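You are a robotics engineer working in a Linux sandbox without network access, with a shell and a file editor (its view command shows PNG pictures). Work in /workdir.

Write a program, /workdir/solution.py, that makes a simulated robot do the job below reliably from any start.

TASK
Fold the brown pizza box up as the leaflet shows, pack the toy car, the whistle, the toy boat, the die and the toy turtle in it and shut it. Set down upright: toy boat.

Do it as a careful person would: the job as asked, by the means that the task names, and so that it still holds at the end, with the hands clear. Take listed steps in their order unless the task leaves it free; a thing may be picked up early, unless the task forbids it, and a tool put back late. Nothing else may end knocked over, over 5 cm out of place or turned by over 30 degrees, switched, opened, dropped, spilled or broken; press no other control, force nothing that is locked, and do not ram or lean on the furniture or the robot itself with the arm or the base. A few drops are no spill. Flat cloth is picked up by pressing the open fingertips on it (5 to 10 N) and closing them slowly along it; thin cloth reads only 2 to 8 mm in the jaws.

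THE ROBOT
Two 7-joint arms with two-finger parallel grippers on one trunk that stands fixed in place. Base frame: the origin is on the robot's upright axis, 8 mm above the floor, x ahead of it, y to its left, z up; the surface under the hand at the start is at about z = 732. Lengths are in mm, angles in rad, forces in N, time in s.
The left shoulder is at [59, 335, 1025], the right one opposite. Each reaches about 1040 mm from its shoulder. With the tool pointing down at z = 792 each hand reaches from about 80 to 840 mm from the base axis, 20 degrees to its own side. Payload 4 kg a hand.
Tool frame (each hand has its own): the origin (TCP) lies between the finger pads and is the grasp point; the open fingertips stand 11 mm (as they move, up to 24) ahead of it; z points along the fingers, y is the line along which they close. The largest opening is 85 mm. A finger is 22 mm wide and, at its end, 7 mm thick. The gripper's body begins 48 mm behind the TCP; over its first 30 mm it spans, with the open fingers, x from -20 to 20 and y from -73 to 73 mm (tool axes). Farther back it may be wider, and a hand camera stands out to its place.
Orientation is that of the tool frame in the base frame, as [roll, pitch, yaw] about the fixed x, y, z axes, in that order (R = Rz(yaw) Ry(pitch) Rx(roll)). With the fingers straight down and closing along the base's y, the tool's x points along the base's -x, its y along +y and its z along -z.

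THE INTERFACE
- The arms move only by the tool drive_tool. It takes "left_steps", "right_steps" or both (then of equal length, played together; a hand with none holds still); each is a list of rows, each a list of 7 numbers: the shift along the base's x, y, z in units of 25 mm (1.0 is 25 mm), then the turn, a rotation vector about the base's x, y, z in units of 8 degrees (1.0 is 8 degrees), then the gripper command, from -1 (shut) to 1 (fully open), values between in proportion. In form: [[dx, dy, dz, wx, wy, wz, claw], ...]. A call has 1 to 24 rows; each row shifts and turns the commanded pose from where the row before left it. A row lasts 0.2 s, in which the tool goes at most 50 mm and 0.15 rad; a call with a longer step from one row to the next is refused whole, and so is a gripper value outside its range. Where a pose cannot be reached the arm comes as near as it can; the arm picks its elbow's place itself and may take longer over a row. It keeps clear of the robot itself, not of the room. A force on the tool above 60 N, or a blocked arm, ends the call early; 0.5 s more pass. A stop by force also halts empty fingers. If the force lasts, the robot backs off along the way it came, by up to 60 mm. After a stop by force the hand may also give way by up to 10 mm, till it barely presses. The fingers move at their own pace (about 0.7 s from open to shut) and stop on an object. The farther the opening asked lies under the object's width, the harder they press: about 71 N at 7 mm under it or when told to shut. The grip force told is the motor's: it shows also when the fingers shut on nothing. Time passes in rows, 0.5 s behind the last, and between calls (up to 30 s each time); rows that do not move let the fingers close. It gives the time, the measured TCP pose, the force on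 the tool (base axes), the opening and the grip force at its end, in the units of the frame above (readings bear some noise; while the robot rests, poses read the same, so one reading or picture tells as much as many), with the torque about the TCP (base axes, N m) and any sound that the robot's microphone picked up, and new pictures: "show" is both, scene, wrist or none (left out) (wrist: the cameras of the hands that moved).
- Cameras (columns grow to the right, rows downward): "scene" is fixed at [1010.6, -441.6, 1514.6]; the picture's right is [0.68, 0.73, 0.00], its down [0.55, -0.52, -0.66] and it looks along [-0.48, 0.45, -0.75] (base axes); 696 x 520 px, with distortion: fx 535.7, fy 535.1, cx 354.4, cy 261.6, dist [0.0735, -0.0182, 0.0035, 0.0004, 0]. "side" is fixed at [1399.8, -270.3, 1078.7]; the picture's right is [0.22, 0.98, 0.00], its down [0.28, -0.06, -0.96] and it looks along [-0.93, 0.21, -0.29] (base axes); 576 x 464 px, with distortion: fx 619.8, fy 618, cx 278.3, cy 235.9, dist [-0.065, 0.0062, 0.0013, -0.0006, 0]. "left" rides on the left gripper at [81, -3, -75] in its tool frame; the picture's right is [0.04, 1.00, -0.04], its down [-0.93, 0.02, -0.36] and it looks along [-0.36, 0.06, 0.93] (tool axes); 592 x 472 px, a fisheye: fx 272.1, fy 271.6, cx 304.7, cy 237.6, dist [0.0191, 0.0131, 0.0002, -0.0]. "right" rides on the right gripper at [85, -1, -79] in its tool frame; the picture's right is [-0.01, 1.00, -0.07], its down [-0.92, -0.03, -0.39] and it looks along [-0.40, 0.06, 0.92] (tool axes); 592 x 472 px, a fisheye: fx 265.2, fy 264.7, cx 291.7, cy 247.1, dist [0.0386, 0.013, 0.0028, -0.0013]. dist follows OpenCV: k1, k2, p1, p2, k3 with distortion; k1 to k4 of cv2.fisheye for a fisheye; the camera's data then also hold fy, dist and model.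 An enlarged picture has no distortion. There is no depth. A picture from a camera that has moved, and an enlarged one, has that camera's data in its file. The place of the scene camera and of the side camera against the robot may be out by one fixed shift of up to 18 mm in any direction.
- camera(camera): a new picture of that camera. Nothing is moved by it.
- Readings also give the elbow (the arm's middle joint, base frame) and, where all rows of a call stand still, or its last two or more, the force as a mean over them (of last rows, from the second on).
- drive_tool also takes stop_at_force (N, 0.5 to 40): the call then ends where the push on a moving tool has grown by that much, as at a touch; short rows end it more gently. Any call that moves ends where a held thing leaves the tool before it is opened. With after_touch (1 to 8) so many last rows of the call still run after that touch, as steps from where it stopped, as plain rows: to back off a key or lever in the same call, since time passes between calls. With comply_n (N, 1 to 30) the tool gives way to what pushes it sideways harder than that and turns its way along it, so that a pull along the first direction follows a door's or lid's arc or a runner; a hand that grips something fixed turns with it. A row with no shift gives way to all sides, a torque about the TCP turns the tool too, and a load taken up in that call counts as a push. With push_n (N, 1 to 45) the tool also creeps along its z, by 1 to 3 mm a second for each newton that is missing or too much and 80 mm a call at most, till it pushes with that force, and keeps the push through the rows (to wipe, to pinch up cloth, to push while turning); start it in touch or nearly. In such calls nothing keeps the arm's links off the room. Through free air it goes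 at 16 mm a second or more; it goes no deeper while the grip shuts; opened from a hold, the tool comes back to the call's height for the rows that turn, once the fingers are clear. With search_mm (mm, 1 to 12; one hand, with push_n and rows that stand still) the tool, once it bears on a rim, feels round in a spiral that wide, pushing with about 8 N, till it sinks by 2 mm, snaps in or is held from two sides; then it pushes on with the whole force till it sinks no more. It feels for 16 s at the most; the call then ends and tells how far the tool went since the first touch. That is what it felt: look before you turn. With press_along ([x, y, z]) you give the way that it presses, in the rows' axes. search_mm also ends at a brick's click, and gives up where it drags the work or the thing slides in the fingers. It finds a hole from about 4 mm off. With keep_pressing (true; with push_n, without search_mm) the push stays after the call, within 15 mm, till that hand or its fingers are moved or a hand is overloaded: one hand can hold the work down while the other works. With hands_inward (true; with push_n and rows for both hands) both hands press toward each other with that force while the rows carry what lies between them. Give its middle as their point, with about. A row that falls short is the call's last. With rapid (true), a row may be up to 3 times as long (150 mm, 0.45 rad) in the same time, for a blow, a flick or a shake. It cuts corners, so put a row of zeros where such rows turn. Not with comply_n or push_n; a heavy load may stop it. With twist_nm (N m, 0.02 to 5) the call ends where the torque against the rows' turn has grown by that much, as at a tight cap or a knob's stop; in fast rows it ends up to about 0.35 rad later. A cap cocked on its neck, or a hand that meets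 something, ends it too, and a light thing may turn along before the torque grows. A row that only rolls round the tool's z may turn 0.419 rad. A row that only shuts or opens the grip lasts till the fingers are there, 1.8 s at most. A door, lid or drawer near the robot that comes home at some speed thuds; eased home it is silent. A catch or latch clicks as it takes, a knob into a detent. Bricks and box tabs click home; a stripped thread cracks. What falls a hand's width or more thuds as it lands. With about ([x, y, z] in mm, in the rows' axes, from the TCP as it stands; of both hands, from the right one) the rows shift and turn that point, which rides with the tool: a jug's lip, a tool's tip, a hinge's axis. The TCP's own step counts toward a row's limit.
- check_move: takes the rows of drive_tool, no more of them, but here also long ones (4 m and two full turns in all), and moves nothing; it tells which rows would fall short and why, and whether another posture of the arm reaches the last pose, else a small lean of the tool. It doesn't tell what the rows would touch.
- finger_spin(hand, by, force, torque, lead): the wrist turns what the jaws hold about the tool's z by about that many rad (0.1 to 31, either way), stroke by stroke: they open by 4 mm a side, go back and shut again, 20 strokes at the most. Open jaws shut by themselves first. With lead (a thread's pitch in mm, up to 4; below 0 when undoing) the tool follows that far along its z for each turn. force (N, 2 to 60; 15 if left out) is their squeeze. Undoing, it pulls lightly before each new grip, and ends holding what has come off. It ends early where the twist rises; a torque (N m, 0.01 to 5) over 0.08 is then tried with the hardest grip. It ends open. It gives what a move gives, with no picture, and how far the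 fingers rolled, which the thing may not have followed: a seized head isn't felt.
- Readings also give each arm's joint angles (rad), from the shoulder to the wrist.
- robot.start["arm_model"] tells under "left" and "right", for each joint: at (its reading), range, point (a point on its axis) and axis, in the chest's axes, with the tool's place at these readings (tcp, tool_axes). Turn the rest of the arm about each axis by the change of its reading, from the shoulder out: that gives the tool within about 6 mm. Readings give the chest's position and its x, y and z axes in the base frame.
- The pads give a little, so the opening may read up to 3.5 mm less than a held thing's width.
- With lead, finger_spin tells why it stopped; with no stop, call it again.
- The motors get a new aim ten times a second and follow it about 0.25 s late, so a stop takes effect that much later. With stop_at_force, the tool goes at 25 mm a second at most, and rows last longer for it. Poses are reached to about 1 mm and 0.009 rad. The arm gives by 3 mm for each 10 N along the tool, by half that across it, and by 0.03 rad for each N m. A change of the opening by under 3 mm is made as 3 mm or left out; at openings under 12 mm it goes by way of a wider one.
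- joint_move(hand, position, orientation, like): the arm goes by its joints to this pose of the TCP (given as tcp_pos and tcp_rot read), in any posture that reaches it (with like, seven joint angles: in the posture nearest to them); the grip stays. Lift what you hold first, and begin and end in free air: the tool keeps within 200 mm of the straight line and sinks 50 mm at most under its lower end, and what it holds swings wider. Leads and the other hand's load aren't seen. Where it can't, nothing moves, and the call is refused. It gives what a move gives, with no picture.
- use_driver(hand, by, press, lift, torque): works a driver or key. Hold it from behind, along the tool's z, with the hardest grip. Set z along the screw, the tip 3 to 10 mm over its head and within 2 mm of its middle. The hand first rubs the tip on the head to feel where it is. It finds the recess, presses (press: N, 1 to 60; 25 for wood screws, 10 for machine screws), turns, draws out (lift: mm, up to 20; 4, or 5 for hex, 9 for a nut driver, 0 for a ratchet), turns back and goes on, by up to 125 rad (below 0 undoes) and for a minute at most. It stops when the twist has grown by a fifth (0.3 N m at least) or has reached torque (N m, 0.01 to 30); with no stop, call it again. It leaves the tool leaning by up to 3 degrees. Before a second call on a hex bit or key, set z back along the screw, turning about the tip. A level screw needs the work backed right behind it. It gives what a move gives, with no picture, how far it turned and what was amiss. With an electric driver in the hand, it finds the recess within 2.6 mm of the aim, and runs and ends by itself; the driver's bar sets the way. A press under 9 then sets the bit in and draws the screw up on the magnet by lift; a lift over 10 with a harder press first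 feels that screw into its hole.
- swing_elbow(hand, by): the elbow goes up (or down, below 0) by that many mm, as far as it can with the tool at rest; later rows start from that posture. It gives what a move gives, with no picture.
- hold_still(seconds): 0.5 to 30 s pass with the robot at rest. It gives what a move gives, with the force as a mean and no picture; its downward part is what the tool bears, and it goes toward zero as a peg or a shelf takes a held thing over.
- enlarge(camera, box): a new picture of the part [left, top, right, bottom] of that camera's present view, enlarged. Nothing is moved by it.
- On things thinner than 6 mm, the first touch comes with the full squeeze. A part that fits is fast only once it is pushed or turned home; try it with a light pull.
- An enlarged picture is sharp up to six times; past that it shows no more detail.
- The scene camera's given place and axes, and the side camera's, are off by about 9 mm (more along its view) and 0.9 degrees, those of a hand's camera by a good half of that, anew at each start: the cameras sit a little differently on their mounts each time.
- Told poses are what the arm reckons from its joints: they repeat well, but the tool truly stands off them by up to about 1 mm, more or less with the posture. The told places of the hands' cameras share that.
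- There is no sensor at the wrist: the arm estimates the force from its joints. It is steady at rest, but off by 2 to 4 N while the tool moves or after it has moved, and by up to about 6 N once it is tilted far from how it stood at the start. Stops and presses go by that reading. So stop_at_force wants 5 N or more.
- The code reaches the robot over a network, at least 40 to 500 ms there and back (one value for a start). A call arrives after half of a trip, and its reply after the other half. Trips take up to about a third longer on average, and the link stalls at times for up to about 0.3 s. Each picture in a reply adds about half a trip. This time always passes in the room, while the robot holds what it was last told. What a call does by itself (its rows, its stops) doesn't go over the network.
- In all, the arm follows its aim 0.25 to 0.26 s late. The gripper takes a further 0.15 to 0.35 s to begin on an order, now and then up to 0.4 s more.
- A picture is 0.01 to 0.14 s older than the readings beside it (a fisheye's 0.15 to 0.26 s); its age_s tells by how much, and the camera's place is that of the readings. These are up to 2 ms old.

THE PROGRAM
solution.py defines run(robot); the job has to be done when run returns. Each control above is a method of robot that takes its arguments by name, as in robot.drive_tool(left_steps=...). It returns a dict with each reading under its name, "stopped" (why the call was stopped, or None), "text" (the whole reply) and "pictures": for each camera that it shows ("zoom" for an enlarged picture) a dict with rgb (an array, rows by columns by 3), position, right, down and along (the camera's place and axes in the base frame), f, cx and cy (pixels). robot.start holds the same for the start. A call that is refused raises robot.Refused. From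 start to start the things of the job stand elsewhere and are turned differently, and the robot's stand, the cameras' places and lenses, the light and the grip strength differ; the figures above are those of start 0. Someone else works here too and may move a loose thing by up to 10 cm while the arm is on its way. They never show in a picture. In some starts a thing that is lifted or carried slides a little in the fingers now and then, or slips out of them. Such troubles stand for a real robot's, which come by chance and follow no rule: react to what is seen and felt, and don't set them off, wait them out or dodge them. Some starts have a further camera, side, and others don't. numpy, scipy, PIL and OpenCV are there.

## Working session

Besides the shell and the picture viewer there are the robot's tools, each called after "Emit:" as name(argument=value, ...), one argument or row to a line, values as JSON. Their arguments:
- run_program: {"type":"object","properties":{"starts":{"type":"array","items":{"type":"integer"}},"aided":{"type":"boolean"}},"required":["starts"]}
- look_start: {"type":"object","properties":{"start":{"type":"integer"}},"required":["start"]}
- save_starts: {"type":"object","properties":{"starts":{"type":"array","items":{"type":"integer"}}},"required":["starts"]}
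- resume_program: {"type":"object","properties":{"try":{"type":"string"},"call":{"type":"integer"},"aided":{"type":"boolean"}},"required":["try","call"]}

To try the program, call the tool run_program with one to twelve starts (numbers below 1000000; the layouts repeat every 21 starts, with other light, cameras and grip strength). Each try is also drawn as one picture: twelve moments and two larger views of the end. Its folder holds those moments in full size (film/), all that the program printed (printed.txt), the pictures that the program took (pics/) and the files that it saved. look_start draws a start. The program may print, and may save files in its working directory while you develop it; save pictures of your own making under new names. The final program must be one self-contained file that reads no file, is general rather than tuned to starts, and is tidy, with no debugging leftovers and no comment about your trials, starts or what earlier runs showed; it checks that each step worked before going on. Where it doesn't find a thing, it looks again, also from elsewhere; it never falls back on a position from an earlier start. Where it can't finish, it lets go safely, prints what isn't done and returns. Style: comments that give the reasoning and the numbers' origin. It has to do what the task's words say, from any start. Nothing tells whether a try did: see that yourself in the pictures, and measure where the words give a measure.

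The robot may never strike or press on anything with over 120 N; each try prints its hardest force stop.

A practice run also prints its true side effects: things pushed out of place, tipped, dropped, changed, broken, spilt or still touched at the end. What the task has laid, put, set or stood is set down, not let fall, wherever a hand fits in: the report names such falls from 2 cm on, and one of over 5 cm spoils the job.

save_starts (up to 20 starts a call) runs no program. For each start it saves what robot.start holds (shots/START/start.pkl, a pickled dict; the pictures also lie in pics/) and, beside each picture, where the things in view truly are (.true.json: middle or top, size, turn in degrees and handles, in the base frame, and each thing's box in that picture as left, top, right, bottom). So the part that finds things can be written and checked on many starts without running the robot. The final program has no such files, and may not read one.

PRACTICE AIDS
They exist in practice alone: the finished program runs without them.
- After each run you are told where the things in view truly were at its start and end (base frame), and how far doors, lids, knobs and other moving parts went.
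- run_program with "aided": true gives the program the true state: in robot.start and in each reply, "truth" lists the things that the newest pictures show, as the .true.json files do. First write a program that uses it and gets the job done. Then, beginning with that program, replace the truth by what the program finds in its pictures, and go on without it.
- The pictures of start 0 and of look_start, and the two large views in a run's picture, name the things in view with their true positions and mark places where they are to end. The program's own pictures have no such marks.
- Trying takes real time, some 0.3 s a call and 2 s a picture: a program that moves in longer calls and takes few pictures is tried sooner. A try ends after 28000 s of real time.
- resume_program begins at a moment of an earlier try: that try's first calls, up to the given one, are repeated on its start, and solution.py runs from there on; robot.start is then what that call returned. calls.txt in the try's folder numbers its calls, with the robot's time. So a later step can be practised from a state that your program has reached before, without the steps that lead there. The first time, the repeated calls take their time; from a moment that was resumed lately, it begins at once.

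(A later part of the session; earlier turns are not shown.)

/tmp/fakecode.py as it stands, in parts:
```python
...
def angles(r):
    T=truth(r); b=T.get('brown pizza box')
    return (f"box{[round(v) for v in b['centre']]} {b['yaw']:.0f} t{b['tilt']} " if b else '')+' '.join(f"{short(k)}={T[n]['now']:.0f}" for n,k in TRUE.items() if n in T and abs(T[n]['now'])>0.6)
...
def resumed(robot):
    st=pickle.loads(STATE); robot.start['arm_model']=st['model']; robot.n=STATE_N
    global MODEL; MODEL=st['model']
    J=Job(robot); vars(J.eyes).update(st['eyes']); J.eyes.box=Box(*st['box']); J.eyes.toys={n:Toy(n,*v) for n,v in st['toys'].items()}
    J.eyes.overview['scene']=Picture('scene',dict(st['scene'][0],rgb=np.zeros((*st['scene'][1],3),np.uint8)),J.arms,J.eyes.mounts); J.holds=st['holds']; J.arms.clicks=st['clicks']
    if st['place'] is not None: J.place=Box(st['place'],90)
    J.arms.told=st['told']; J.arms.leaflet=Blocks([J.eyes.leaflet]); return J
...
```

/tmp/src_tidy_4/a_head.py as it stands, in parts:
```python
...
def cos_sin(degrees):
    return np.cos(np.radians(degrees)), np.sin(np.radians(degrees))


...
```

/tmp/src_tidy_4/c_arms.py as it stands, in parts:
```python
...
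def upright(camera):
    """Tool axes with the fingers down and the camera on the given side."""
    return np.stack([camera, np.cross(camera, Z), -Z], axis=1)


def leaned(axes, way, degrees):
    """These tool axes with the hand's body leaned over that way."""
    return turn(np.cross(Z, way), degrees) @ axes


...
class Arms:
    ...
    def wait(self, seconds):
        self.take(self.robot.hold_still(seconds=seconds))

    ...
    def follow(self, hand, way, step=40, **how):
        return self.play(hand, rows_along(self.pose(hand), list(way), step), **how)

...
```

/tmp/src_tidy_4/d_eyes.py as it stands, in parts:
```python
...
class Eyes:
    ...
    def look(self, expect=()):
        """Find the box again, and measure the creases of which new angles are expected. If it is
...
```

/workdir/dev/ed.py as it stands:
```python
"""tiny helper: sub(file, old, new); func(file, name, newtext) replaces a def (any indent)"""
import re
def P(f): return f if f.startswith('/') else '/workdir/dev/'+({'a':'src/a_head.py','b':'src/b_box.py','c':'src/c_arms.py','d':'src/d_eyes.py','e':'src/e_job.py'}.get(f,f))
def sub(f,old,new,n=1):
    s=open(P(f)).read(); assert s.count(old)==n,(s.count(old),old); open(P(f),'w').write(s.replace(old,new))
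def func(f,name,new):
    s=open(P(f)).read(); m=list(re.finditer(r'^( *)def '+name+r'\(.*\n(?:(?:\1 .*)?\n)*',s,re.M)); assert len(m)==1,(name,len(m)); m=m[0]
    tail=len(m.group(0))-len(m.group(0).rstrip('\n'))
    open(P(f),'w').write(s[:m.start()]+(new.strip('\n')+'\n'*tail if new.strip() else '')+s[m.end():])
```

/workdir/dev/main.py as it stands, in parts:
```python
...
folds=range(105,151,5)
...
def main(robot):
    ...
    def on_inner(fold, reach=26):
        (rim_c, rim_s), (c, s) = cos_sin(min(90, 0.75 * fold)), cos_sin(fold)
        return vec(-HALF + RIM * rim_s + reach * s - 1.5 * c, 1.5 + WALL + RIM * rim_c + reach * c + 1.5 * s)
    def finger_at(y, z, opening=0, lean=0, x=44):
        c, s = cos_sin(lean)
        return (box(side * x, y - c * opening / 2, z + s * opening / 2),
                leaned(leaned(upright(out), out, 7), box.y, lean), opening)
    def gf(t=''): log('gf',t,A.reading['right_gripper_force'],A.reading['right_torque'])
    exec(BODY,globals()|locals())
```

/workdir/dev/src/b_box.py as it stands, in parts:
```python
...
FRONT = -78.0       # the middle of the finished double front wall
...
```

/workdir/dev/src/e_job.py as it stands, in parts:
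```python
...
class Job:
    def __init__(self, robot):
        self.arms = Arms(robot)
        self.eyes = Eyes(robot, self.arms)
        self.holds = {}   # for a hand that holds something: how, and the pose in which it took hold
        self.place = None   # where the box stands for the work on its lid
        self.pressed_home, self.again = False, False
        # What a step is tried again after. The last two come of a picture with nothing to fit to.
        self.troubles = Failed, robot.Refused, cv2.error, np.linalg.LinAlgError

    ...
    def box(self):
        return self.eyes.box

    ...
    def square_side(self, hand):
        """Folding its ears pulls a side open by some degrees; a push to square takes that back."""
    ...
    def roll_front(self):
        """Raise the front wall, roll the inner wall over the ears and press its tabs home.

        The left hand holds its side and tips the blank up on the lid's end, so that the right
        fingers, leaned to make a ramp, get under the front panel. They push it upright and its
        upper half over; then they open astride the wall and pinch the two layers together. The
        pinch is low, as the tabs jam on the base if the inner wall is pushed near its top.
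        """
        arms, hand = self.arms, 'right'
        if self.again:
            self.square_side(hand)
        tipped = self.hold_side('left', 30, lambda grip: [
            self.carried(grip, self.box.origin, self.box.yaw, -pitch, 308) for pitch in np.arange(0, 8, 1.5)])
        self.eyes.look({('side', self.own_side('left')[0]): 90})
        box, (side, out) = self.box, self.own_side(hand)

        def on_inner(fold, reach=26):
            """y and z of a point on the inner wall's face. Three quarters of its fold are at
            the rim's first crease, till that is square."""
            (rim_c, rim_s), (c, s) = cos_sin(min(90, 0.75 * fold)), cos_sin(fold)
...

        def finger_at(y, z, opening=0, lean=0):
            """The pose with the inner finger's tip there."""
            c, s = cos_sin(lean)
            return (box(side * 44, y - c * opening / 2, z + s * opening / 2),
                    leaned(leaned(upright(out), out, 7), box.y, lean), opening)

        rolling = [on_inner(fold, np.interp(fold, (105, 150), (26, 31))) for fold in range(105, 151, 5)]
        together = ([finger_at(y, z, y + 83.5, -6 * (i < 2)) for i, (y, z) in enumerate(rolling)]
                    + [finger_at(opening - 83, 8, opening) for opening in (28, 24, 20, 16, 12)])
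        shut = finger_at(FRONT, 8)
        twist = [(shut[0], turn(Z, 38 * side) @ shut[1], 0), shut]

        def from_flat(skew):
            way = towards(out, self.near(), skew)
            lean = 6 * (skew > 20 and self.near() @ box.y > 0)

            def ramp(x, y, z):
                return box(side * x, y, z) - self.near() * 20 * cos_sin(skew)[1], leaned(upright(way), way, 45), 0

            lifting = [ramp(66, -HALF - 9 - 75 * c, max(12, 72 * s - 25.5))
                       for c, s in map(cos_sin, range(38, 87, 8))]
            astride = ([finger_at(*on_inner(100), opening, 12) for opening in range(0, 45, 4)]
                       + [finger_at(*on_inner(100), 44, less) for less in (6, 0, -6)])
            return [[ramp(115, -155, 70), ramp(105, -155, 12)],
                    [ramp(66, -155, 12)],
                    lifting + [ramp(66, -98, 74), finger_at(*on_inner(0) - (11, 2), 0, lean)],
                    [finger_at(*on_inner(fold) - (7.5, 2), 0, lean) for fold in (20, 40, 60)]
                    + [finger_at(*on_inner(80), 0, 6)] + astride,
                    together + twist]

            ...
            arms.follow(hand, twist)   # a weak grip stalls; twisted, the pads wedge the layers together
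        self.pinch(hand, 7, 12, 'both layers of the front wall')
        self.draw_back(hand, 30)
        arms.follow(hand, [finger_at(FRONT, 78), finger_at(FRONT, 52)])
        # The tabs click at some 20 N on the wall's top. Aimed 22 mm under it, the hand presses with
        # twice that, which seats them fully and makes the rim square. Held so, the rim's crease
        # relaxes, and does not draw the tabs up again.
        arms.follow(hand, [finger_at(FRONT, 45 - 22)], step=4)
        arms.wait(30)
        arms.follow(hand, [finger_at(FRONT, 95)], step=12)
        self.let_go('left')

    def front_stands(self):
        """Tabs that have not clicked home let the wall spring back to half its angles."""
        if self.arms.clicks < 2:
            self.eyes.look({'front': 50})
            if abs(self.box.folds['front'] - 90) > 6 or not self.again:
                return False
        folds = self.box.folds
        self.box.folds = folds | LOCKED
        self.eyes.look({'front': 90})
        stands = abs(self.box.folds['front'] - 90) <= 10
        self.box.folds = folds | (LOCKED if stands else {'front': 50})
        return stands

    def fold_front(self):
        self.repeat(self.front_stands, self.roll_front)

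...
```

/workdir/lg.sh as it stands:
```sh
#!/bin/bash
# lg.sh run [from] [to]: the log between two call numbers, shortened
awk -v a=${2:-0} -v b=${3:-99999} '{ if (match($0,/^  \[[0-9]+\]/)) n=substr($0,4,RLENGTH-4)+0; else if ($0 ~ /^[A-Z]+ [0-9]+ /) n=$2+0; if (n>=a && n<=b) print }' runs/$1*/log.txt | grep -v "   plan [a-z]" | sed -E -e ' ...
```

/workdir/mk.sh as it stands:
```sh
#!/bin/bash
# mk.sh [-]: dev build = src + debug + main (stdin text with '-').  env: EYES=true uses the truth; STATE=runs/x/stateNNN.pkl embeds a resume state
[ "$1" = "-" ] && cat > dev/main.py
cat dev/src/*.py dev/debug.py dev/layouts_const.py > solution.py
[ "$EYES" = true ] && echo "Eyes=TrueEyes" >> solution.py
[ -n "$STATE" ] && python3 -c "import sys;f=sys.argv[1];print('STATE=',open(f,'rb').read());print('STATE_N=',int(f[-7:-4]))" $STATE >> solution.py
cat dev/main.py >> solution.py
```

Emit:
resume_program(
  try="084_start7363",
  call=171,
  aided=true,
)

```text
start 7363: the program ran to its end; ended at 294 s after 12 calls; force stops 0; side effects: toy box front is still touched; toy box inner is still touched; toy box left side is still touched; picture: runs/091_start7363/film.png
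truly, at the start (base frame, mm): brown pizza box middle [568.0, -135.0, 740.0], turned -62.0 degrees; toy car middle [459.0, 4.0, 750.0], turned -21.0 degrees; brown pizza box inside top [569.0, -134.0, 742.0], turned -62.0 degrees; whistle middle [337.0, -33.0, 748.0], turned -134.0 degrees; toy boat middle [854.0, 75.0, 753.0], turned 43.0 degrees; die middle [668.0, 110.0, 752.0], turned -169.0 degrees; toy turtle middle [886.0, 31.0, 748.0], turned -19.0 degrees; box leaflet middle [592.0, 229.0, 871.0], turned 7.0 degrees; brown pizza box right front ear middle [524.0, -274.0, 740.0], turned to -0.0 degrees (shut 90.0, open 0.0); brown pizza box wall top middle [456.0, -194.0, 740.0], turned to 0.0 degrees (shut 90.0, open 0.0); brown pizza box front wall middle [478.0, -183.0, 740.0], turned to -0.0 degrees (shut 90.0, open 0.0); brown pizza box inner wall middle [436.0, -205.0, 740.0], turned to 0.0 degrees (shut 90.0, open 0.0); brown pizza box right side middle [616.0, -225.0, 740.0], turned to 0.0 degrees (shut 90.0, open 0.0); brown pizza box left front ear middle [428.0, -94.0, 740.0], turned to -0.0 degrees (shut 90.0, open 0.0); brown pizza box left side middle [519.0, -45.0, 740.0], turned to 0.0 degrees (shut 90.0, open 0.0); brown pizza box left back ear middle [609.0, 3.0, 740.0], turned to 0.0 degrees (shut 90.0, open 0.0)
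truly, at the end (base frame, mm): brown pizza box middle [571.0, -137.0, 740.0], turned -63.0 degrees; toy car middle [459.0, 4.0, 750.0], turned -21.0 degrees; brown pizza box inside top [572.0, -136.0, 742.0], turned -63.0 degrees; whistle middle [337.0, -33.0, 748.0], turned -134.0 degrees; toy boat middle [854.0, 75.0, 753.0], turned 43.0 degrees; die middle [668.0, 110.0, 752.0], turned -169.0 degrees; toy turtle middle [886.0, 31.0, 748.0], turned -19.0 degrees; brown pizza box right front ear middle [526.0, -223.0, 762.0], turned to 89.6 degrees (shut 90.0, open 0.0); brown pizza box left side middle [534.0, -64.0, 761.0], turned to 89.9 degrees (shut 90.0, open 0.0); brown pizza box inner wall middle [503.0, -171.0, 763.0], turned to 108.2 degrees (shut 90.0, open 0.0); brown pizza box wall top middle [501.0, -172.0, 782.0], turned to 72.0 degrees (shut 90.0, open 0.0); brown pizza box front wall middle [498.0, -174.0, 761.0], turned to 90.1 degrees (shut 90.0, open 0.0); brown pizza box left back ear middle [614.0, -50.0, 761.0], turned to 90.3 degrees (shut 90.0, open 0.0); brown pizza box right side middle [608.0, -210.0, 761.0], turned to 88.1 degrees (shut 90.0, open 0.0); brown pizza box left front ear middle [475.0, -122.0, 761.0], turned to 89.6 degrees (shut 90.0, open 0.0); brown pizza box back wall middle [662.0, -91.0, 741.0], turned to -0.2 degrees (shut 90.0, open 0.0)
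truly, parts that move: brown pizza box right front ear turns from 90 (shut) to 0 (open) degrees: -0 at the start, -0 to 95.3 on the way, 89.6 at the end; brown pizza box wall top turns from 90 (shut) to 0 (open) degrees: 0 at the start, 0 to 98 on the way, 72 at the end; brown pizza box front wall turns from 90 (shut) to 0 (open) degrees: -0 at the start, -0 to 90.6 on the way, 90.1 at the end; brown pizza box inner wall turns from 90 (shut) to 0 (open) degrees: 0 at the start, 0 to 108.2 on the way, 108.2 at the end; brown pizza box right side turns from 90 (shut) to 0 (open) degrees: 0 at the start, 0 to 90 on the way, 88.1 at the end; brown pizza box left front ear turns from 90 (shut) to 0 (open) degrees: -0 at the start, -0 to 90 on the way, 89.6 at the end; brown pizza box left side turns from 90 (shut) to 0 (open) degrees: 0 at the start, 0 to 90.7 on the way, 89.9 at the end; brown pizza box left back ear turns from 90 (shut) to 0 (open) degrees: 0 at the start, 0 to 90.3 on the way, 90.3 at the end
```

```bash
cd /workdir; ./lg.sh 091_start7363
```

```text
LOOK 175 270s cpu1 [570.8 -136.3 738.6] -63.0 ag[59.] err[-0.2 0.7] -0.0 fr=90/86 
 [177] r [44.1 -66. 37.6] err [0.1 0.6 0.5] F [1.9 0.4 -0.8] g 53.6 box[571, -138, 741] -63 t0 fr=90 ri=90 in=8
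 ! stopped in row 11 (right hand): the held thing left the tool; the commanded pose is now the measured one
 [179] r [43.7 -64.1 26.1] err [5.7 -0.1 2.7] F [8.7 -1.7 5.6] g 39.6 box[569, -134, 740] -64 t0 fr=90 ri=98 in=21
gf 39.05882135512038 2.2 [0.03, 0.08, -0.06]
 ! stopped in row 10 (right hand): the held thing left the tool; the commanded pose is now the measured one
 [181] r [44.4 -68.3 13.1] err [0.4 0.9 1.7] F [1.1 -1. 3.4] g 28.9 box[571, -137, 740] -63 t0 fr=90 ri=97 in=49
gf 28.599038105676655 1.7 [0.15, -0.09, -0.06]
 [182] r [44.1 -76.3 9.6] err [0.1 1.7 3.6] F [0.1 1.8 5.4] g 16.0 box[570, -137, 740] -63 t0 fr=89 ri=75 in=94
gf 16.1 [0.2, -0.01, -0.07]
 [183] r [44. -78.8 9.4] err [-0. -0.8 3.4] F [1.1 -1.3 6.9] g 9.2 box[571, -137, 740] -63 t0 fr=90 ri=72 in=108
```

```bash
cd /workdir
for f in $(ls -d runs/0[3-8]*/log.txt); do if grep -q "pinch<roll_front" $f; then echo "$(dirname $f | sed 's/runs.//;s/start//'): $(awk '/roll_front/{on=1} /let_go/{if(seen)exit} on&&/heard/{printf "%s ", "CLICK"} on&&/stopped/{printf "STOP "} /roll_front/{ if ($0~/pinch/) {seen=1; printf "P"}; if(match($0,/ g [0-9.]+/)){g=substr($0,RSTART+3,RLENGTH-3)}; r=""; if(match($0,/ri=[0-9]+ in=[0-9]+/)) r=substr($0,RSTART,RLENGTH); gsub(/ri=|in=/,"",r); sub(/ /,"/",r); if (g+0>40) go=1; if(go) printf "%s(%s) ",g,r}' $f | cut -c1-170)"; fi; done | sed 's/()//g' | tail -62
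```

```text
038_122: 43.6(89/8) 17.6(79/88) 9.2(70/110) P9.2(70/110) 30.0(72/106) 30.0(74/105) 0.0(74/104) CLICK 0.0(85/94) 0.0(85/94) 
038_124: 44.0(89/8) 14.3(73/100) 9.3(71/109) P9.3(71/109) 30.4(77/102) 30.4(77/102) 0.0(77/102) CLICK 0.0(81/98) 0.0(81/98) 
041_1016: 44.8(90/8) 12.4(71/104) 9.2(71/109) P9.2(71/109) 30.0(77/102) 30.0(77/102) 0.0(77/101) CLICK 0.0(81/98) 0.0(81/98) 
041_1021: 44.0(92/8) 12.8(71/103) 9.2(72/109) P9.2(72/109) 30.0(76/103) 30.0(77/102) 0.0(77/102) CLICK 0.0(82/97) 0.0(82/97) 
041_1028: 44.4(86/8) 16.4(76/93) 9.2(72/109) P9.2(72/108) 30.4(76/103) 30.4(76/102) 0.0(77/102) CLICK 0.0(81/98) 0.0(81/98) 
041_1032: 44.5(90/8) 13.1(71/103) 9.2(72/108) P9.2(72/108) 30.4(76/103) 30.4(77/102) 0.0(77/102) CLICK 0.0(84/95) 0.0(85/94) 
041_1036: 44.5(86/8) 13.7(72/101) 9.4(70/110) P9.4(70/110) 30.0(76/102) 30.0(77/102) 0.0(77/102) CLICK 0.0(81/98) 0.0(81/98) 
041_1039: 44.4(86/8) 14.9(73/98) 9.1(70/110) P9.1(71/110) 30.0(73/105) 30.0(74/104) 0.0(75/104) CLICK 0.0(81/98) 0.0(81/98) 
046_1009: 44.0 11.2 9.2 P9.2 30.0 30.0 0.0 CLICK 0.0 0.0 
046_1012: 44.4 14.0 9.2 P9.2 30.0 30.0 0.0 CLICK 0.0 0.0 
046_1013: 44.0 12.8 9.2 P9.2 30.4 30.4 0.0 CLICK 0.0 0.0 
046_1014: 44.4 12.8 9.3 P9.3 30.4 30.4 0.0 CLICK 0.0 0.0 
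046_1017: 43.6 10.4 9.4 P9.4 29.9 29.9 0.0 CLICK 0.0 0.0 
046_1019: 45.1 22.8 22.3 P22.3 P22.3 
049_1019: 44.4(85/8) 43.9(85/7) 43.9(85/7) 34.0(92/10) 34.8(97/15) 32.9(99/27) 30.8(98/43) 26.8(98/52) 24.8(98/57) 22.8(95/63) 22.8(95/63) 22.8(95/63) P22.8(95/64) P22.8 
053_1019: 44.4(77/44) 22.8(103/28) 22.8(103/28) 18.8(111/37) P18.4(111/38) P18.4 
054_1019: 44.4(82/8) 22.8(94/65) 22.8(94/65) 9.2(72/108) P9.2(72/108) 30.4(73/106) 30.4(74/104) 0.0(75/104) CLICK 0.0(81/98) 0.0(81/98) 
055_1019: 44.4(22/32) 3.1(22/32) 3.1(22/32) P3.1(22/32) P3.1 
056_1019: 64.3(53/34) 64.3 64.3(53/34) 64.3(60/34) 64.8(67/34) 64.3(67/35) 64.3(68/39) 65.2(63/39) 65.5(60/38) STOP 34.4(71/44) 34.4(73/44) 34.4(76/46) 16.8(77/92) 16.1(75/95) 9.
058_2000: 44.4 10.8 9.2 P9.2 30.0 30.0 0.0 CLICK 0.0 0.0 
058_2010: 44.4 9.2 9.2 P9.2 30.0 30.0 0.0 CLICK 0.0 0.0 
058_2011: 44.4 9.2 9.2 P9.2 30.4 30.4 0.0 CLICK 0.0 0.0 
058_2014: 44.8 9.2 9.2 P9.2 30.0 30.0 0.0 CLICK 0.0 0.0 
058_2015: 43.9 9.2 9.2 P9.2 29.9 29.9 0.0 CLICK 0.0 0.0 
062_1995: 44.4 9.2 9.2 P9.2 30.0 30.0 0.0 CLICK 0.0 0.0 
062_1997: 45.4 9.3 9.3 P9.3 30.4 30.4 0.0 CLICK 0.0 0.0 
062_1998: 44.1 9.3 9.3 P9.3 30.4 30.4 0.0 CLICK 0.0 0.0 
062_2006: 44.0 9.2 9.2 P9.2 30.0 30.0 0.0 CLICK 0.0 0.0 
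062_2007: 44.8 9.2 9.2 P9.2 30.0 30.0 0.0 CLICK 0.0 0.0 
062_2009: 45.1 9.1 9.1 P9.1 30.4 30.4 0.0 CLICK 0.0 0.0 
062_2012: 44.1 12.7 9.1 P9.1 30.4 30.4 0.0 CLICK 0.0 0.0 
062_2013: 44.2 9.3 9.3 P9.3 30.1 30.1 0.0 CLICK 0.0 0.0 
063_1997: 45.4 9.3 9.3 P9.3 30.4 30.4 0.0 CLICK 0.0 0.0 
063_2006: 44.4 15.6 15.6 16.0 P16.0 P16.0 
063_2013: 44.2 9.3 9.3 P9.3 30.1 30.1 0.0 CLICK 0.0 0.0 
063_2017: 44.0 19.5 19.5 CLICK 9.5 P9.5 30.5 30.5 0.0 0.0 
063_2020: 44.8 STOP 9.2 9.2 P9.2 30.1 30.1 0.0 CLICK 0.0 0.0 
063_2022: 44.9 9.1 9.1 P9.1 30.0 30.0 0.0 CLICK 0.0 0.0 
063_2023: 44.4 9.2 9.2 P9.2 29.6 29.6 0.0 CLICK 0.0 0.0 
063_2024: 44.1 9.1 9.1 P9.1 30.4 30.4 0.0 CLICK 0.0 0.0 
063_2025: 44.4 9.1 9.1 P9.1 30.1 30.1 0.0 CLICK 0.0 0.0 
063_2026: 44.5 9.2 9.2 P9.2 30.1 30.1 0.0 CLICK 0.0 0.0 
063_2028: 45.0 9.3 9.3 P9.3 30.1 30.1 0.0 CLICK 0.0 0.0 
063_2029: 44.6 9.2 9.2 P9.2 30.4 30.0 0.0 CLICK 0.0 0.0 
071_3003: 44.4 9.2 9.2 P9.2 30.0 30.0 0.0 CLICK 0.0 0.0 
071_3005: 45.2 29.2 29.2 16.4 P16.0 P16.0 
071_3006: 44.8 9.2 9.2 P9.2 29.6 29.6 0.0 CLICK 0.0 0.0 
071_3008: 44.8 9.1 9.1 P9.1 29.6 29.6 0.0 CLICK 0.0 0.0 
071_3011: 44.6 18.4 18.4 CLICK 9.7 P9.7 29.9 29.9 0.0 0.0 
071_3015: 44.5 9.1 9.1 P9.1 30.4 30.4 0.0 CLICK 0.0 0.0 
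071_3017: 44.4 9.1 9.1 P9.1 30.0 30.0 0.0 CLICK 0.0 0.0 
071_3018: 43.6 9.2 9.2 P9.2 29.9 29.9 0.0 CLICK 0.0 0.0 
071_3019: 44.1 20.3 20.3 18.9 P18.9 P18.9 
071_3020: 44.0 9.2 9.2 P9.2 29.6 29.6 0.0 CLICK 0.0 0.0 
071_3022: 44.9 9.2 9.2 P9.2 30.4 30.4 0.0 CLICK 0.0 0.0 
071_3023: 44.5 9.1 9.1 P9.1 30.0 30.0 0.0 CLICK 0.0 0.0 
074_4202: 43.7(85/8) 9.5(71/109) 9.5(71/109) P9.1(71/109) 30.0(75/104) 30.0(75/103) 0.0(76/103) CLICK 0.0(85/94) 0.0(91/88) 
074_4207: 43.9(89/8) 9.4(71/109) 9.4(71/109) P9.4(71/109) 29.9(76/103) 29.9(76/103) 0.0(76/102) CLICK 0.0(92/87) 0.0(95/84) 
076_5250: 44.8(91/8) 13.7(71/102) 9.1(72/108) P9.1(72/108) 30.0(75/104) 30.0(76/103) 0.0(77/102) CLICK 0.0(91/88) 0.0(94/85) 
080_6309: 44.1(88/14) 9.2(70/110) 9.2(70/110) P9.2(70/110) 30.0(73/106) 30.0(74/105) 0.0(75/104) CLICK 0.0(94/85) 0.0(94/85) 
085_7363: 44.5(89/8) 21.6(97/60) 21.2(97/61) CLICK 9.6(80/100) P9.6(80/100) 30.4(80/98) 30.4(80/98) 0.0(80/98) 0.0(92/87) 0.0(94/85) 
085_7370: 44.5(85/8) 9.2(71/109) 9.2(71/109) P9.2(71/109) 30.1(75/104) 30.1(75/103) 0.0(76/103) CLICK 0.0(83/96) 0.0(88/92) 
```

```bash
cd /workdir/dev && python3 - <<'E'
from ed import *
sub('e','''        def finger_at(y, z, opening=0, lean=0):
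            """The pose with the inner finger's tip there."""
            c, s = cos_sin(lean)
            return (box(side * 44, y - c * opening / 2, z + s * opening / 2),
                    leaned(leaned(upright(out), out, 7), box.y, lean), opening)

        rolling = [on_inner(fold, np.interp(fold, (105, 150), (26, 31))) for fold in range(105, 151, 5)]
        together = ([finger_at(y, z, y + 83.5, -6 * (i < 2)) for i, (y, z) in enumerate(rolling)]
                    + [finger_at(opening - 83, 8, opening) for opening in (28, 24, 20, 16, 12)])
        shut = finger_at(FRONT, 8)
''','''        def finger_at(y, z, opening=0, lean=0, x=44):
            """The pose with the inner finger's tip there. The tab's middle is at x = 44."""
            c, s = cos_sin(lean)
            return (box(side * x, y - c * opening / 2, z + s * opening / 2),
                    leaned(leaned(upright(out), out, 7), box.y, lean), opening)

        def rolling(fold):
            """The outer finger backs the wall and the inner one is 4 to 6 mm from the tab's end. It would
            stick higher up and curl, so it is kept rubbing along the wall."""
            y, z = on_inner(fold, np.interp(fold, (105, 150), (35, 37)))
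            return finger_at(y, z, y + 83.5, -6 * (fold < 115), np.interp(fold, (100, 115, 140, 150), (44, 30, 48, 44)))

        together = ([rolling(fold) for fold in range(105, 151, 5)]
                    + [finger_at(opening - 83, 6, opening) for opening in (24, 20, 16, 12)])
        shut = finger_at(FRONT, 6)
''')
sub('e','''            astride = ([finger_at(*on_inner(100), opening, 12) for opening in range(0, 45, 4)]
                       + [finger_at(*on_inner(100), 44, less) for less in (6, 0, -6)])
''','''            astride = ([finger_at(*on_inner(100, 35), opening, 12) for opening in range(0, 53, 4)]
                       + [finger_at(*on_inner(100, 35), 53, less) for less in (6, 0, -6)])
''')
sub('e','''[finger_at(*on_inner(80), 0, 6)] + astride''','''[finger_at(*on_inner(80, 30), 0, 6)] + astride''')
sub('e','''        arms, hand = self.arms, 'right'
        if self.again:
            self.square_side(hand)
''','''        arms, hand, self.pressed_home = self.arms, 'right', False
        if self.again:
            self.square_side(hand)
''')
sub('e','''        arms.wait(30)
        arms.follow(hand, [finger_at(FRONT, 95)], step=12)
''','''        arms.wait(30)
        self.pressed_home = True
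        arms.follow(hand, [finger_at(FRONT, 95)], step=12)
''')
sub('e','''        """Tabs that have not clicked home let the wall spring back to half its angles."""
        if self.arms.clicks < 2:
            self.eyes.look({'front': 50})
            if abs(self.box.folds['front'] - 90) > 6 or not self.again:
                return False
''','''        """Tabs that have not clicked home let the wall spring back to half its angles. But tabs that are
        jammed on the base keep it upright too, so it must also have been pinched flat and pressed."""
        if self.arms.clicks < 2 or not self.pressed_home:
            self.eyes.look({'front': 50})
            if abs(self.box.folds['front'] - 90) > 6 or not (self.again and self.pressed_home):
                return False
''')
sub('e','''        arms, hand = self.arms, 'right'
        if self.box.folds['back'] > 70:
''','''        arms, hand, self.pressed_home = self.arms, 'right', False
        if self.box.folds['back'] > 70:
''')
sub('e','''        self.pressed_home, self.again = False, False
''','''        self.pressed_home = False   # whether the last go at the front wall or the lid got that far
        self.again = False   # whether the present step has been tried before
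''')
E
cd /workdir; for r in 063_start2006 071_start3005 071_start3019 063_start2017 071_start3011 046_start1019; do echo $r $(grep -E "^LOOK.* fr=" runs/$r/log.txt | head -3 | awk '{print $2,$NF}') $(grep -E "RETRY roll" runs/$r/log.txt | wc -l); done; ./lg.sh 071_start3005 160 235 | cut -c1-150
```

```text
063_start2006 183 fr=88 200 fr=56 247 fr=90 1
071_start3005 173 fr=88 190 fr=54 236 fr=92 1
071_start3019 173 fr=90 189 fr=50 235 fr=92 1
063_start2017 182 fr=90 198 fr=92 0
071_start3011 184 fr=90 200 fr=90 0
046_start1019 173 fr=92 189 fr=52 235 fr=52 3
LOOK 163 240s cpu1 [555.7 -70.2 737.2] 98.4 ag[64.] 
 [164] roll_front<fold_front r [-114.4 -160.9 69.6] err [0.6 -0.7 -0.4] F [0.5 -0.7 -1.3] g 0.0 
 [165] roll_front<fold_front r [-106. -160.8 12.3] err [-1. -0.6 0.3] F [-0.1 -0.5 -0.7] g 0.0 
 [166] roll_front<fold_front l [82. 31.9 50.3] err [-1.2 -1.7 0.2] F [0.3 0.6 -0.5] g 2.9 
 [167] roll_front<fold_front r [-66.9 -160.6 11.7] err [-0.9 -0.4 -0.3] F [0.3 -0.7 -0.8] g 0.0 
 [168] roll_front<fold_front l [81.8 27. 14.9] err [-1.4 -2.4 0.9] F [1.3 2.2 3.5] g 3.2 
 [169] roll_front<fold_front r [-45.4 -94.7 73.4] err [-1.4 -0.7 -0.1] F [-0.5 -1.6 -1. ] g 0.0 
LOOK 173 258s cpu2 [553. -69.9 737.2] 97.6 ag[46. 41.] fr=88 
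 [175] roll_front<fold_front r [-43.1 -75.1 42.3] err [0.5 -0.9 3.2] F [0.1 -1. 3.9] g 45.2 
 [176] roll_front<fold_front r [-40.4 -78.5 22.9] err [3.1 2.9 14.9] F [1.4 13.1 23.4] g 29.2 
 [177] roll_front<fold_front r [-40.4 -78.9 22.9] err [3.1 2.5 14.9] F [1.7 11.9 22.7] g 29.2 
 [178] roll_front<fold_front r [-39.5 -82.9 26.6] err [4. -1.5 18.6] F [1.6 7.5 26.6] g 16.4 
 [179] pinch<roll_front r [-39.5 -82.9 26.6] err [4. -1.6 18.6] F [1.6 7.4 26.2] g 16.0 
RETRY roll_front () the right hand did not get hold of both layers of the front wall roll_front:1625 > pinch:1230
 [180] draw_back<clear_hands r [-43.8 -80.8 7.1] err [-0.3 0.5 -0.9] F [-0.2 2.5 0.7] g 32.4 
 [181] draw_back<clear_hands r [-53. -81.6 77.4] err [-1. -0.1 -0. ] F [0.6 -0.6 0. ] g 32.0 
 [182] draw_back<let_go l [80.9 26.6 13.9] err [-1.1 -1.5 -0.1] F [-1.1 0.8 1.8] g 14.8 
 [183] draw_back<let_go l [80.9 38.8 82.8] err [-0.9 -1.4 -0.2] F [-1. -0.6 0.2] g 14.8 
 [185] hover<park l [374.3 103.3 321.3] err [-2.7 -1. 1.3] F [-1.4 -1.3 0.8] g 0.0 
 [186] hover<park r [-313.4 144.6 249.7] err [0.2 -0.9 -0.3] F [-0.4 0.1 -0.4] g 0.0 
LOOK 190 297s cpu3 [552.9 -70.1 737.2] 98.4 ag[49. 44.] fr=54 
 [191] hover<stand_aside r [-164.5 38.9 129. ] err [0.5 -1.1 -1. ] F [-0.5 0.4 0.2] g 0.0 
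 [192] press_base<square_side l [42.2 -1.2 70.3] err [-2.8 -1.2 0.3] F [0.4 1.6 1.4] g 0.0 
LOOK 196 306s cpu2 [553.4 -70. 737.2] 98.4 ag[47. 42.] 
 [197] press_base<square_side l [42.4 -1.5 12.8] err [-2.6 -2. 0.8] F [-1.4 2.5 0.9] g 0.0 
 [198] press_base<square_side l [42.3 -1.3 7.2] err [-3. -3.8 9.2] F [1.6 2.8 15.5] g 0.0 
LOOK 202 312s cpu2 [554. -70.2 737.2] 98.4 ag[51. 46.] 
 [203] square_side<roll_front r [-116.3 -51. 69.8] err [-1.3 -1. -0.2] F [0.8 0.4 0. ] g 0.0 
 [204] square_side<roll_front r [-115.7 -50.3 70.4] err [-0.7 -0.3 0.4] F [0.4 -0.2 -1.1] g 0.0 
 [205] let_go<hold_side l [42.6 -0.7 12.9] err [-2.6 -1.7 0.9] F [-1.9 0.5 0.2] g 0.0 
 [206] draw_back<let_go l [72.4 -1. 76.2] err [-2.4 -2.1 0.8] F [-1.4 0.4 0.7] g 0.0 
 [207] hover<stand_aside r [-165.3 39.7 129.9] err [-0.3 -0.3 -0.1] F [0.1 -0.7 -0.3] g 0.0 
 [209] hold_side<roll_front l [79.9 28.1 70.4] err [-3.6 -1.9 0.4] F [-1. -0.7 2.7] g 35.3 
LOOK 213 333s cpu2 [554.4 -70.1 737.2] 98.5 ag[52. 47.] 
 [214] hold_side<roll_front l [77.9 28.8 14.5] err [-3.7 -1.5 0.4] F [0.4 0.4 1.8] g 35.3 
 [215] pinch<hold_side l [78.1 28.4 14.3] err [-3.4 -1.8 0.3] F [0.4 -0.1 1.1] g 2.9 
LOOK 219 339s cpu1 [555.1 -73.6 737.2] 98.5 ag[59.] 
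 [220] roll_front<fold_front r [-45. -145.3 101.5] err [-1. -0.3 1.5] F [0.1 -1.3 -0.5] g 64.1 
 [221] roll_front<fold_front r [-45.5 -145. 40.8] err [-1.5 0. -0.2] F [-0.5 -0.1 0.3] g 64.1 
 [222] roll_front<fold_front r [-45.1 -65.4 37.2] err [-1.1 -1.4 2.2] F [-0.7 -1.8 1.7] g 64.4 
 [223] roll_front<fold_front r [-44.3 -77.8 8.4] err [-0.3 0.2 0.4] F [3.5 2. 1.6] g 9.2 
 [224] roll_front<fold_front r [-44. -78.4 8.4] err [-0. -0.4 0.4] F [3.2 2.5 0.6] g 9.2 
 [225] pinch<roll_front r [-44. -78.4 8.4] err [-0. -0.4 0.4] F [3.3 2.3 0.8] g 9.2 
 [226] draw_back<roll_front r [-44.6 -78.9 7.8] err [-0.6 -0.9 -0.2] F [0.9 -0.5 0.6] g 30.4 
 [227] draw_back<roll_front r [-53. -79.3 77.8] err [-0.4 -1.3 0.3] F [-0.3 -0.8 0.6] g 30.4 
 [228] roll_front<fold_front r [-44.3 -79.3 51.8] err [-0.3 -1.3 -0.2] F [0.1 -0.6 -1.3] g 0.0 
 ! heard: click, click
 [229] roll_front<fold_front r [-43.7 -79.9 45. ] err [0.3 -1.9 10. ] F [-0.7 4. 13.9] g 0.0 
 [230] roll_front<fold_front r [-44.3 -78.7 94.8] err [-0.3 -0.7 -0.2] F [0.5 -1. -1.2] g 0.0 
 [231] draw_back<let_go l [81.6 28.7 14.1] err [-3.4 -1.9 0.1] F [-0.2 0.6 0.1] g 14.8 
 [232] draw_back<let_go l [81.7 41. 84.1] err [-3.4 -1.7 1.1] F [-0.5 2. 0.4] g 14.8 
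```

```bash
cd /workdir
for r in 063_start2006 071_start3005 071_start3019 085_start7363; do echo $r $(awk '/^LOOK/{n=$2} /roll_front|hold_side/{if(sq){print n; exit}} /square_side/{sq=1}' runs/$r/log.txt); done
cat > dev/x_front.py <<'E'
def main(robot):
    J=resumed(robot); J.fold_front()
E
n=$(awk '/^LOOK/{n=$2} /roll_front|hold_side/{if(sq){print n; exit}} /square_side/{sq=1}' runs/071_start3005/log.txt); cat dev/x_front.py | STATE=runs/071_start3005/state$n.pkl ./mk.sh -; echo $n
```

```text
063_start2006 158
071_start3005 148
071_start3019 149
085_start7363 147
148
```

Emit:
resume_program(
  try="071_start3005",
  call=148,
  aided=true,
)

```text
start 3005: the program ran to its end; ended at 319 s after 42 calls; force stops 0; side effects: none; picture: runs/092_start3005/film.png
truly, at the start (base frame, mm): brown pizza box middle [552.0, -69.0, 739.0], turned 99.0 degrees; toy car middle [439.0, 135.0, 748.0], turned -165.0 degrees; brown pizza box inside top [550.0, -70.0, 740.0], turned 99.0 degrees; whistle middle [284.0, 96.0, 747.0], turned 132.0 degrees; toy boat middle [618.0, 138.0, 752.0], turned 17.0 degrees; die middle [347.0, 74.0, 750.0], turned -146.0 degrees; toy turtle middle [690.0, 159.0, 747.0], turned -110.0 degrees; box leaflet middle [551.0, 313.0, 870.0], turned 7.0 degrees; brown pizza box back wall middle [451.0, -85.0, 739.0], turned to -0.0 degrees (shut 90.0, open 0.0); brown pizza box left back ear middle [468.0, -186.0, 739.0], turned to 0.0 degrees (shut 90.0, open 0.0); brown pizza box lid middle [355.0, -101.0, 739.0], turned to 0.0 degrees (shut 90.0, open 0.0); brown pizza box right back ear middle [436.0, 15.0, 739.0], turned to 0.0 degrees (shut 90.0, open 0.0); brown pizza box left lid wing middle [367.0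, -193.0, 739.0], turned to 0.0 degrees (shut 90.0, open 0.0); brown pizza box right lid wing middle [338.0, -10.0, 739.0], turned to 0.0 degrees (shut 90.0, open 0.0); brown pizza box left side middle [568.0, -170.0, 739.0], turned to -0.0 degrees (shut 90.0, open 0.0); brown pizza box right side middle [536.0, 31.0, 739.0], turned to 0.0 degrees (shut 90.0, open 0.0)
truly, at the end (base frame, mm): brown pizza box middle [554.0, -70.0, 739.0], turned 99.0 degrees; toy car middle [439.0, 135.0, 748.0], turned -165.0 degrees; brown pizza box inside top [552.0, -70.0, 740.0], turned 99.0 degrees; whistle middle [284.0, 96.0, 747.0], turned 132.0 degrees; toy boat middle [618.0, 138.0, 752.0], turned 17.0 degrees; die middle [347.0, 74.0, 750.0], turned -146.0 degrees; toy turtle middle [690.0, 159.0, 747.0], turned -110.0 degrees; brown pizza box wall top middle [631.0, -58.0, 780.0], turned to 85.9 degrees (shut 90.0, open 0.0); brown pizza box right side middle [541.0, 11.0, 759.0], turned to 89.7 degrees (shut 90.0, open 0.0); brown pizza box right back ear middle [468.0, -24.0, 759.0], turned to 90.5 degrees (shut 90.0, open 0.0); brown pizza box left front ear middle [639.0, -114.0, 760.0], turned to 89.5 degrees (shut 90.0, open 0.0); brown pizza box inner wall middle [627.0, -59.0, 760.0], turned to 93.1 degrees (shut 90.0, open 0.0); brown pizza box front wall middle [634.0, -58.0, 759.0], turned to 89.3 degrees (shut 90.0, open 0.0); brown pizza box left side middle [566.0, -151.0, 759.0], turned to 88.8 degrees (shut 90.0, open 0.0); brown pizza box right front ear middle [623.0, -3.0, 759.0], turned to 89.5 degrees (shut 90.0, open 0.0); brown pizza box back wall middle [452.0, -85.0, 739.0], turned to -0.1 degrees (shut 90.0, open 0.0)
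truly, parts that move: brown pizza box back wall turns from 90 (shut) to 0 (open) degrees: -0 at the start, -0.6 to 2.1 on the way, -0.1 at the end; brown pizza box left back ear turns from 90 (shut) to 0 (open) degrees: 0 at the start, -20.7 to 159.3 on the way, 90.3 at the end; brown pizza box lid turns from 90 (shut) to 0 (open) degrees: 0 at the start, 0 to 0 on the way, 0 at the end; brown pizza box right back ear turns from 90 (shut) to 0 (open) degrees: 0 at the start, -17.1 to 158.7 on the way, 90.5 at the end; brown pizza box left lid wing turns from 90 (shut) to 0 (open) degrees: 0 at the start, 0 to 0 on the way, 0 at the end; brown pizza box right lid wing turns from 90 (shut) to 0 (open) degrees: 0 at the start, 0 to 0 on the way, 0 at the end; brown pizza box left side turns from 90 (shut) to 0 (open) degrees: -0 at the start, -0 to 143.3 on the way, 88.8 at the end; brown pizza box right side turns from 90 (shut) to 0 (open) degrees: 0 at the start, 0 to 142 on the way, 89.7 at the end
```

```bash
cd /workdir; ./lg.sh 092_start3005 166 | cut -c1-170; cat dev/x_front.py | STATE=runs/071_start3019/state149.pkl ./mk.sh -
```

```text
 [166] roll_front<fold_front l [82.1 31.9 50.1] err [-1.1 -1.5 -0.1] F [0.3 1.8 0.8] g 2.9 box[551, -70, 770] 99 t9 ba=2 s+=84 fe+=82 fe-=84
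 [167] roll_front<fold_front r [-66.8 -160.9 12.1] err [-0.8 -0.7 0.1] F [-0.2 -0.5 -0.2] g 0.0 box[551, -70, 769] 99 t9 ba=2 s+=84 fe+=82 fe-=84
 [168] roll_front<fold_front l [82. 26.7 15.3] err [-1.2 -2.5 1.3] F [1.1 0.6 5.3] g 3.2 box[555, -70, 744] 99 t3 fr=14 ri=6 in=4 ba=1 fe+=83 fe-=84
 [169] roll_front<fold_front r [-45.2 -94.2 73.8] err [-1.2 -0.2 0.3] F [-0.4 -2.3 0.1] g 0.0 box[552, -70, 741] 98 t2 fr=84 ri=5 in=4 s+=92 s-=84
LOOK 173 256s cpu3 [552.4 -66.8 737.2] 98.7 ag[43. 38.] err[-0.6 3.2] 0.7 fr=90/84 
 [175] roll_front<fold_front r [-48.4 -69.6 37.2] err [-0.5 -0.4 0.1] F [0.7 -0.9 2.3] g 52.0 box[554, -70, 739] 99 t0 fr=88 ri=92 in=8
 [176] roll_front<fold_front r [-44.4 -79.6 10.2] err [3.6 1.1 4.2] F [2.6 5.2 9.2] g 9.2 box[554, -71, 739] 99 t0 fr=90 ri=71 in=109
 [177] roll_front<fold_front r [-44.3 -80. 10.2] err [3.7 0.7 4.2] F [3.2 4.4 9.3] g 9.2 box[554, -71, 739] 99 t0 fr=90 ri=71 in=109
 [178] pinch<roll_front r [-44.2 -80.2 10.2] err [3.7 0.5 4.2] F [3.3 4.1 8.2] g 9.2 box[555, -71, 739] 99 t0 fr=90 ri=72 in=109
 [179] draw_back<roll_front r [-48.8 -81.1 5.7] err [-0.8 -0.4 -0.3] F [0.6 -0.1 0.3] g 30.1 box[553, -70, 739] 99 t0 fr=90 ri=77 in=102
 [180] draw_back<roll_front r [-55.9 -80.9 74.9] err [0.6 -0.2 -0.6] F [1. -0.3 0.3] g 30.1 box[553, -70, 739] 99 t0 fr=89 ri=78 in=101
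 [181] roll_front<fold_front r [-47.5 -80.5 51. ] err [0.5 0.2 -1. ] F [-0.4 0.7 -0.1] g 0.0 box[554, -70, 739] 99 t0 fr=89 ri=78 in=101
 ! heard: click, click
 [182] roll_front<fold_front r [-47.2 -82.6 44.7] err [0.8 -1.9 21.7] F [-2.3 9.8 32.6] g 0.0 box[554, -70, 739] 99 t0 fr=89 ri=82 in=97
 [184] roll_front<fold_front r [-48.4 -81.2 93.8] err [-0.4 -0.5 -1.2] F [0.2 -0.2 -0.8] g 0.0 box[553, -70, 739] 99 t0 fr=89 ri=86 in=93
 [185] draw_back<let_go l [78.6 24.6 14.1] err [-0.9 -1.7 0.1] F [-1.2 0.2 1.1] g 14.8 box[554, -70, 739] 99 t0 fr=89 ri=86 in=93
 [186] draw_back<let_go l [78.2 37. 82.9] err [-1.3 -1.4 -0.1] F [-1.7 0.1 -0.7] g 14.8 box[554, -70, 739] 99 t0 fr=89 ri=86 in=93
LOOK 190 318s cpu1 [555.1 -70. 737.2] 98.3 ag[53.] err[1.1 -0. ] -0.7 fr=92/89 
```

Emit:
resume_program(
  try="071_start3019",
  call=149,
  aided=true,
)

```text
start 3019: the program ran to its end; ended at 326 s after 41 calls; force stops 0; side effects: none; picture: runs/093_start3019/film.png
truly, at the start (base frame, mm): brown pizza box middle [579.0, 30.0, 750.0], turned -82.0 degrees; toy car middle [397.0, 208.0, 761.0], turned 41.0 degrees; brown pizza box inside top [581.0, 31.0, 752.0], turned -82.0 degrees; whistle middle [307.0, 90.0, 759.0], turned -20.0 degrees; toy boat middle [809.0, 264.0, 762.0], turned -13.0 degrees; die middle [737.0, 219.0, 762.0], turned -6.0 degrees; toy turtle middle [535.0, 212.0, 758.0], turned 105.0 degrees; box leaflet middle [545.0, 377.0, 882.0], turned 3.0 degrees; brown pizza box inner wall middle [431.0, 10.0, 750.0], turned to 0.0 degrees (shut 90.0, open 0.0); brown pizza box wall top middle [454.0, 13.0, 750.0], turned to 0.0 degrees (shut 90.0, open 0.0); brown pizza box front wall middle [478.0, 16.0, 750.0], turned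 to -0.0 degrees (shut 90.0, open 0.0); brown pizza box right front ear middle [490.0, -85.0, 750.0], turned to -0.0 degrees (shut 90.0, open 0.0); brown pizza box left side middle [565.0, 132.0, 750.0], turned to 0.0 degrees (shut 90.0, open 0.0); brown pizza box left front ear middle [462.0, 117.0, 750.0], turned to -0.0 degrees (shut 90.0, open 0.0); brown pizza box left back ear middle [666.0, 145.0, 750.0], turned to 0.0 degrees (shut 90.0, open 0.0); brown pizza box right side middle [593.0, -71.0, 750.0], turned to 0.0 degrees (shut 90.0, open 0.0)
truly, at the end (base frame, mm): brown pizza box middle [581.0, 31.0, 751.0], turned -83.0 degrees; toy car middle [397.0, 208.0, 761.0], turned 41.0 degrees; brown pizza box inside top [582.0, 31.0, 752.0], turned -83.0 degrees; whistle middle [307.0, 90.0, 759.0], turned -20.0 degrees; toy boat middle [809.0, 264.0, 762.0], turned -13.0 degrees; die middle [737.0, 219.0, 762.0], turned -6.0 degrees; toy turtle middle [535.0, 212.0, 758.0], turned 105.0 degrees; brown pizza box wall top middle [503.0, 21.0, 791.0], turned to 94.0 degrees (shut 90.0, open 0.0); brown pizza box left side middle [570.0, 112.0, 771.0], turned to 90.1 degrees (shut 90.0, open 0.0); brown pizza box right front ear middle [510.0, -34.0, 771.0], turned to 89.5 degrees (shut 90.0, open 0.0); brown pizza box left back ear middle [650.0, 99.0, 771.0], turned to 92.2 degrees (shut 90.0, open 0.0); brown pizza box front wall middle [499.0, 21.0, 771.0], turned to 89.3 degrees (shut 90.0, open 0.0); brown pizza box inner wall middle [507.0, 21.0, 771.0], turned to 85.0 degrees (shut 90.0, open 0.0); brown pizza box right side middle [591.0, -50.0, 771.0], turned to 89.7 degrees (shut 90.0, open 0.0); brown pizza box left front ear middle [496.0,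 76.0, 771.0], turned to 89.5 degrees (shut 90.0, open 0.0); brown pizza box back wall middle [682.0, 44.0, 751.0], turned to -0.1 degrees (shut 90.0, open 0.0)
truly, parts that move: brown pizza box inner wall turns from 90 (shut) to 0 (open) degrees: 0 at the start, 0 to 108.5 on the way, 85 at the end; brown pizza box wall top turns from 90 (shut) to 0 (open) degrees: 0 at the start, 0 to 94 on the way, 94 at the end; brown pizza box front wall turns from 90 (shut) to 0 (open) degrees: -0 at the start, -0 to 90.8 on the way, 89.3 at the end; brown pizza box right front ear turns from 90 (shut) to 0 (open) degrees: -0 at the start, -27.9 to 149.6 on the way, 89.5 at the end; brown pizza box left side turns from 90 (shut) to 0 (open) degrees: 0 at the start, 0 to 143.4 on the way, 90.1 at the end; brown pizza box left front ear turns from 90 (shut) to 0 (open) degrees: -0 at the start, -21.1 to 154.8 on the way, 89.5 at the end; brown pizza box left back ear turns from 90 (shut) to 0 (open) degrees: 0 at the start, -21 to 159.9 on the way, 92.2 at the end; brown pizza box right side turns from 90 (shut) to 0 (open) degrees: 0 at the start, 0 to 146.3 on the way, 89.7 at the end
```

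```bash
cd /workdir; ./lg.sh 093_start3019 166 | cut -c1-170
```

```text
 [166] roll_front<fold_front l [-80.5 34. 48.3] err [0.9 0.1 -1.9] F [0. 0.3 -0.3] g 2.8 box[583, 31, 783] -83 t9 ba=2 fe+=83 s-=85 fe-=84 be-=92
 [167] roll_front<fold_front r [65.9 -155.5 11.5] err [-0.1 -0.5 -0.5] F [-0.9 0.5 2.5] g 0.0 box[583, 31, 784] -83 t9 ba=2 fe+=83 s-=85 fe-=84 be-=92
 [168] roll_front<fold_front l [-80.8 30. 14.3] err [0.6 0.2 0.3] F [-0.3 0.6 3.2] g 3.1 box[580, 31, 756] -83 t3 fr=15 ri=6 in=5 ba=1 fe+=83 s-=92 fe-=85 be-=92
 [169] roll_front<fold_front r [43.9 -94.6 73.2] err [-0.1 -0.6 -0.3] F [-1.1 -1.4 1.3] g 0.0 box[581, 31, 751] -82 t0 fr=86 ri=5 in=4 s+=85 be-=92
LOOK 173 264s cpu1 [580.8 32. 748.9] -82.8 ag[56.] err[-0.2 1. ] -0.8 fr=90/86 
 [175] roll_front<fold_front r [43.8 -67.2 37. ] err [-0.6 -0.3 -0.1] F [-1.7 0.8 3.1] g 52.8 box[581, 31, 751] -82 t0 fr=90 ri=91 in=8 be-=92
 [176] roll_front<fold_front r [41.5 -77.6 14. ] err [-3. 0.7 8. ] F [-0.9 -2.5 15.5] g 12.2 box[581, 29, 750] -82 t0 fr=89 ri=71 in=104 be-=92
 [177] roll_front<fold_front r [41.3 -78.5 13.9] err [-3.2 -0.2 7.9] F [-1.1 -4.2 15. ] g 9.1 box[581, 30, 751] -82 t0 fr=90 ri=72 in=108 be-=92
 [178] pinch<roll_front r [41.3 -78.4 13.7] err [-3.2 -0.1 7.7] F [-0.3 -4.6 17.5] g 9.1 box[581, 30, 751] -82 t0 fr=90 ri=72 in=108 be-=92
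 [179] draw_back<roll_front r [43.6 -78.8 5.2] err [-0.9 -0.5 -0.8] F [-2.2 -0.3 1.5] g 30.4 box[580, 31, 751] -83 t0 fr=90 ri=76 in=102 be-=92
 [180] draw_back<roll_front r [53.3 -78.5 75.5] err [0.3 -0.1 0. ] F [-0.7 1. -1.1] g 30.4 box[580, 31, 751] -83 t0 fr=90 ri=77 in=102 be-=92
 [181] roll_front<fold_front r [43.4 -77.4 52.5] err [-1. 0.9 0.5] F [-0.6 0.4 0.9] g 0.0 box[580, 31, 751] -83 t0 fr=89 ri=78 in=101 be-=92
 ! heard: click, click
 [182] roll_front<fold_front r [43.4 -76.2 44.3] err [-1. 2.1 21.3] F [4.9 -7.7 38.4] g 0.0 box[580, 31, 751] -83 t0 fr=91 ri=90 in=89 be-=92
 [184] roll_front<fold_front r [43.8 -78.5 95.3] err [-0.7 -0.2 0.3] F [-3.3 -1.5 0.8] g 0.0 box[580, 31, 751] -83 t0 fr=89 ri=94 in=85 be-=92
 [185] draw_back<let_go l [-80.6 29.6 12.9] err [0.4 0.3 -1.1] F [0.5 1.4 -0.5] g 14.7 box[581, 31, 751] -83 t0 fr=89 ri=94 in=85 be-=92
 [186] draw_back<let_go l [-80.7 30.3 83.5] err [0.3 1. -0.5] F [0.3 0.4 -1.6] g 14.7 box[581, 31, 751] -83 t0 fr=89 ri=94 in=85 be-=92
LOOK 190 325s cpu1 [580.5 31.9 748.9] -83.0 ag[58.] err[-0.5 0.9] 0.0 fr=94/89 
```

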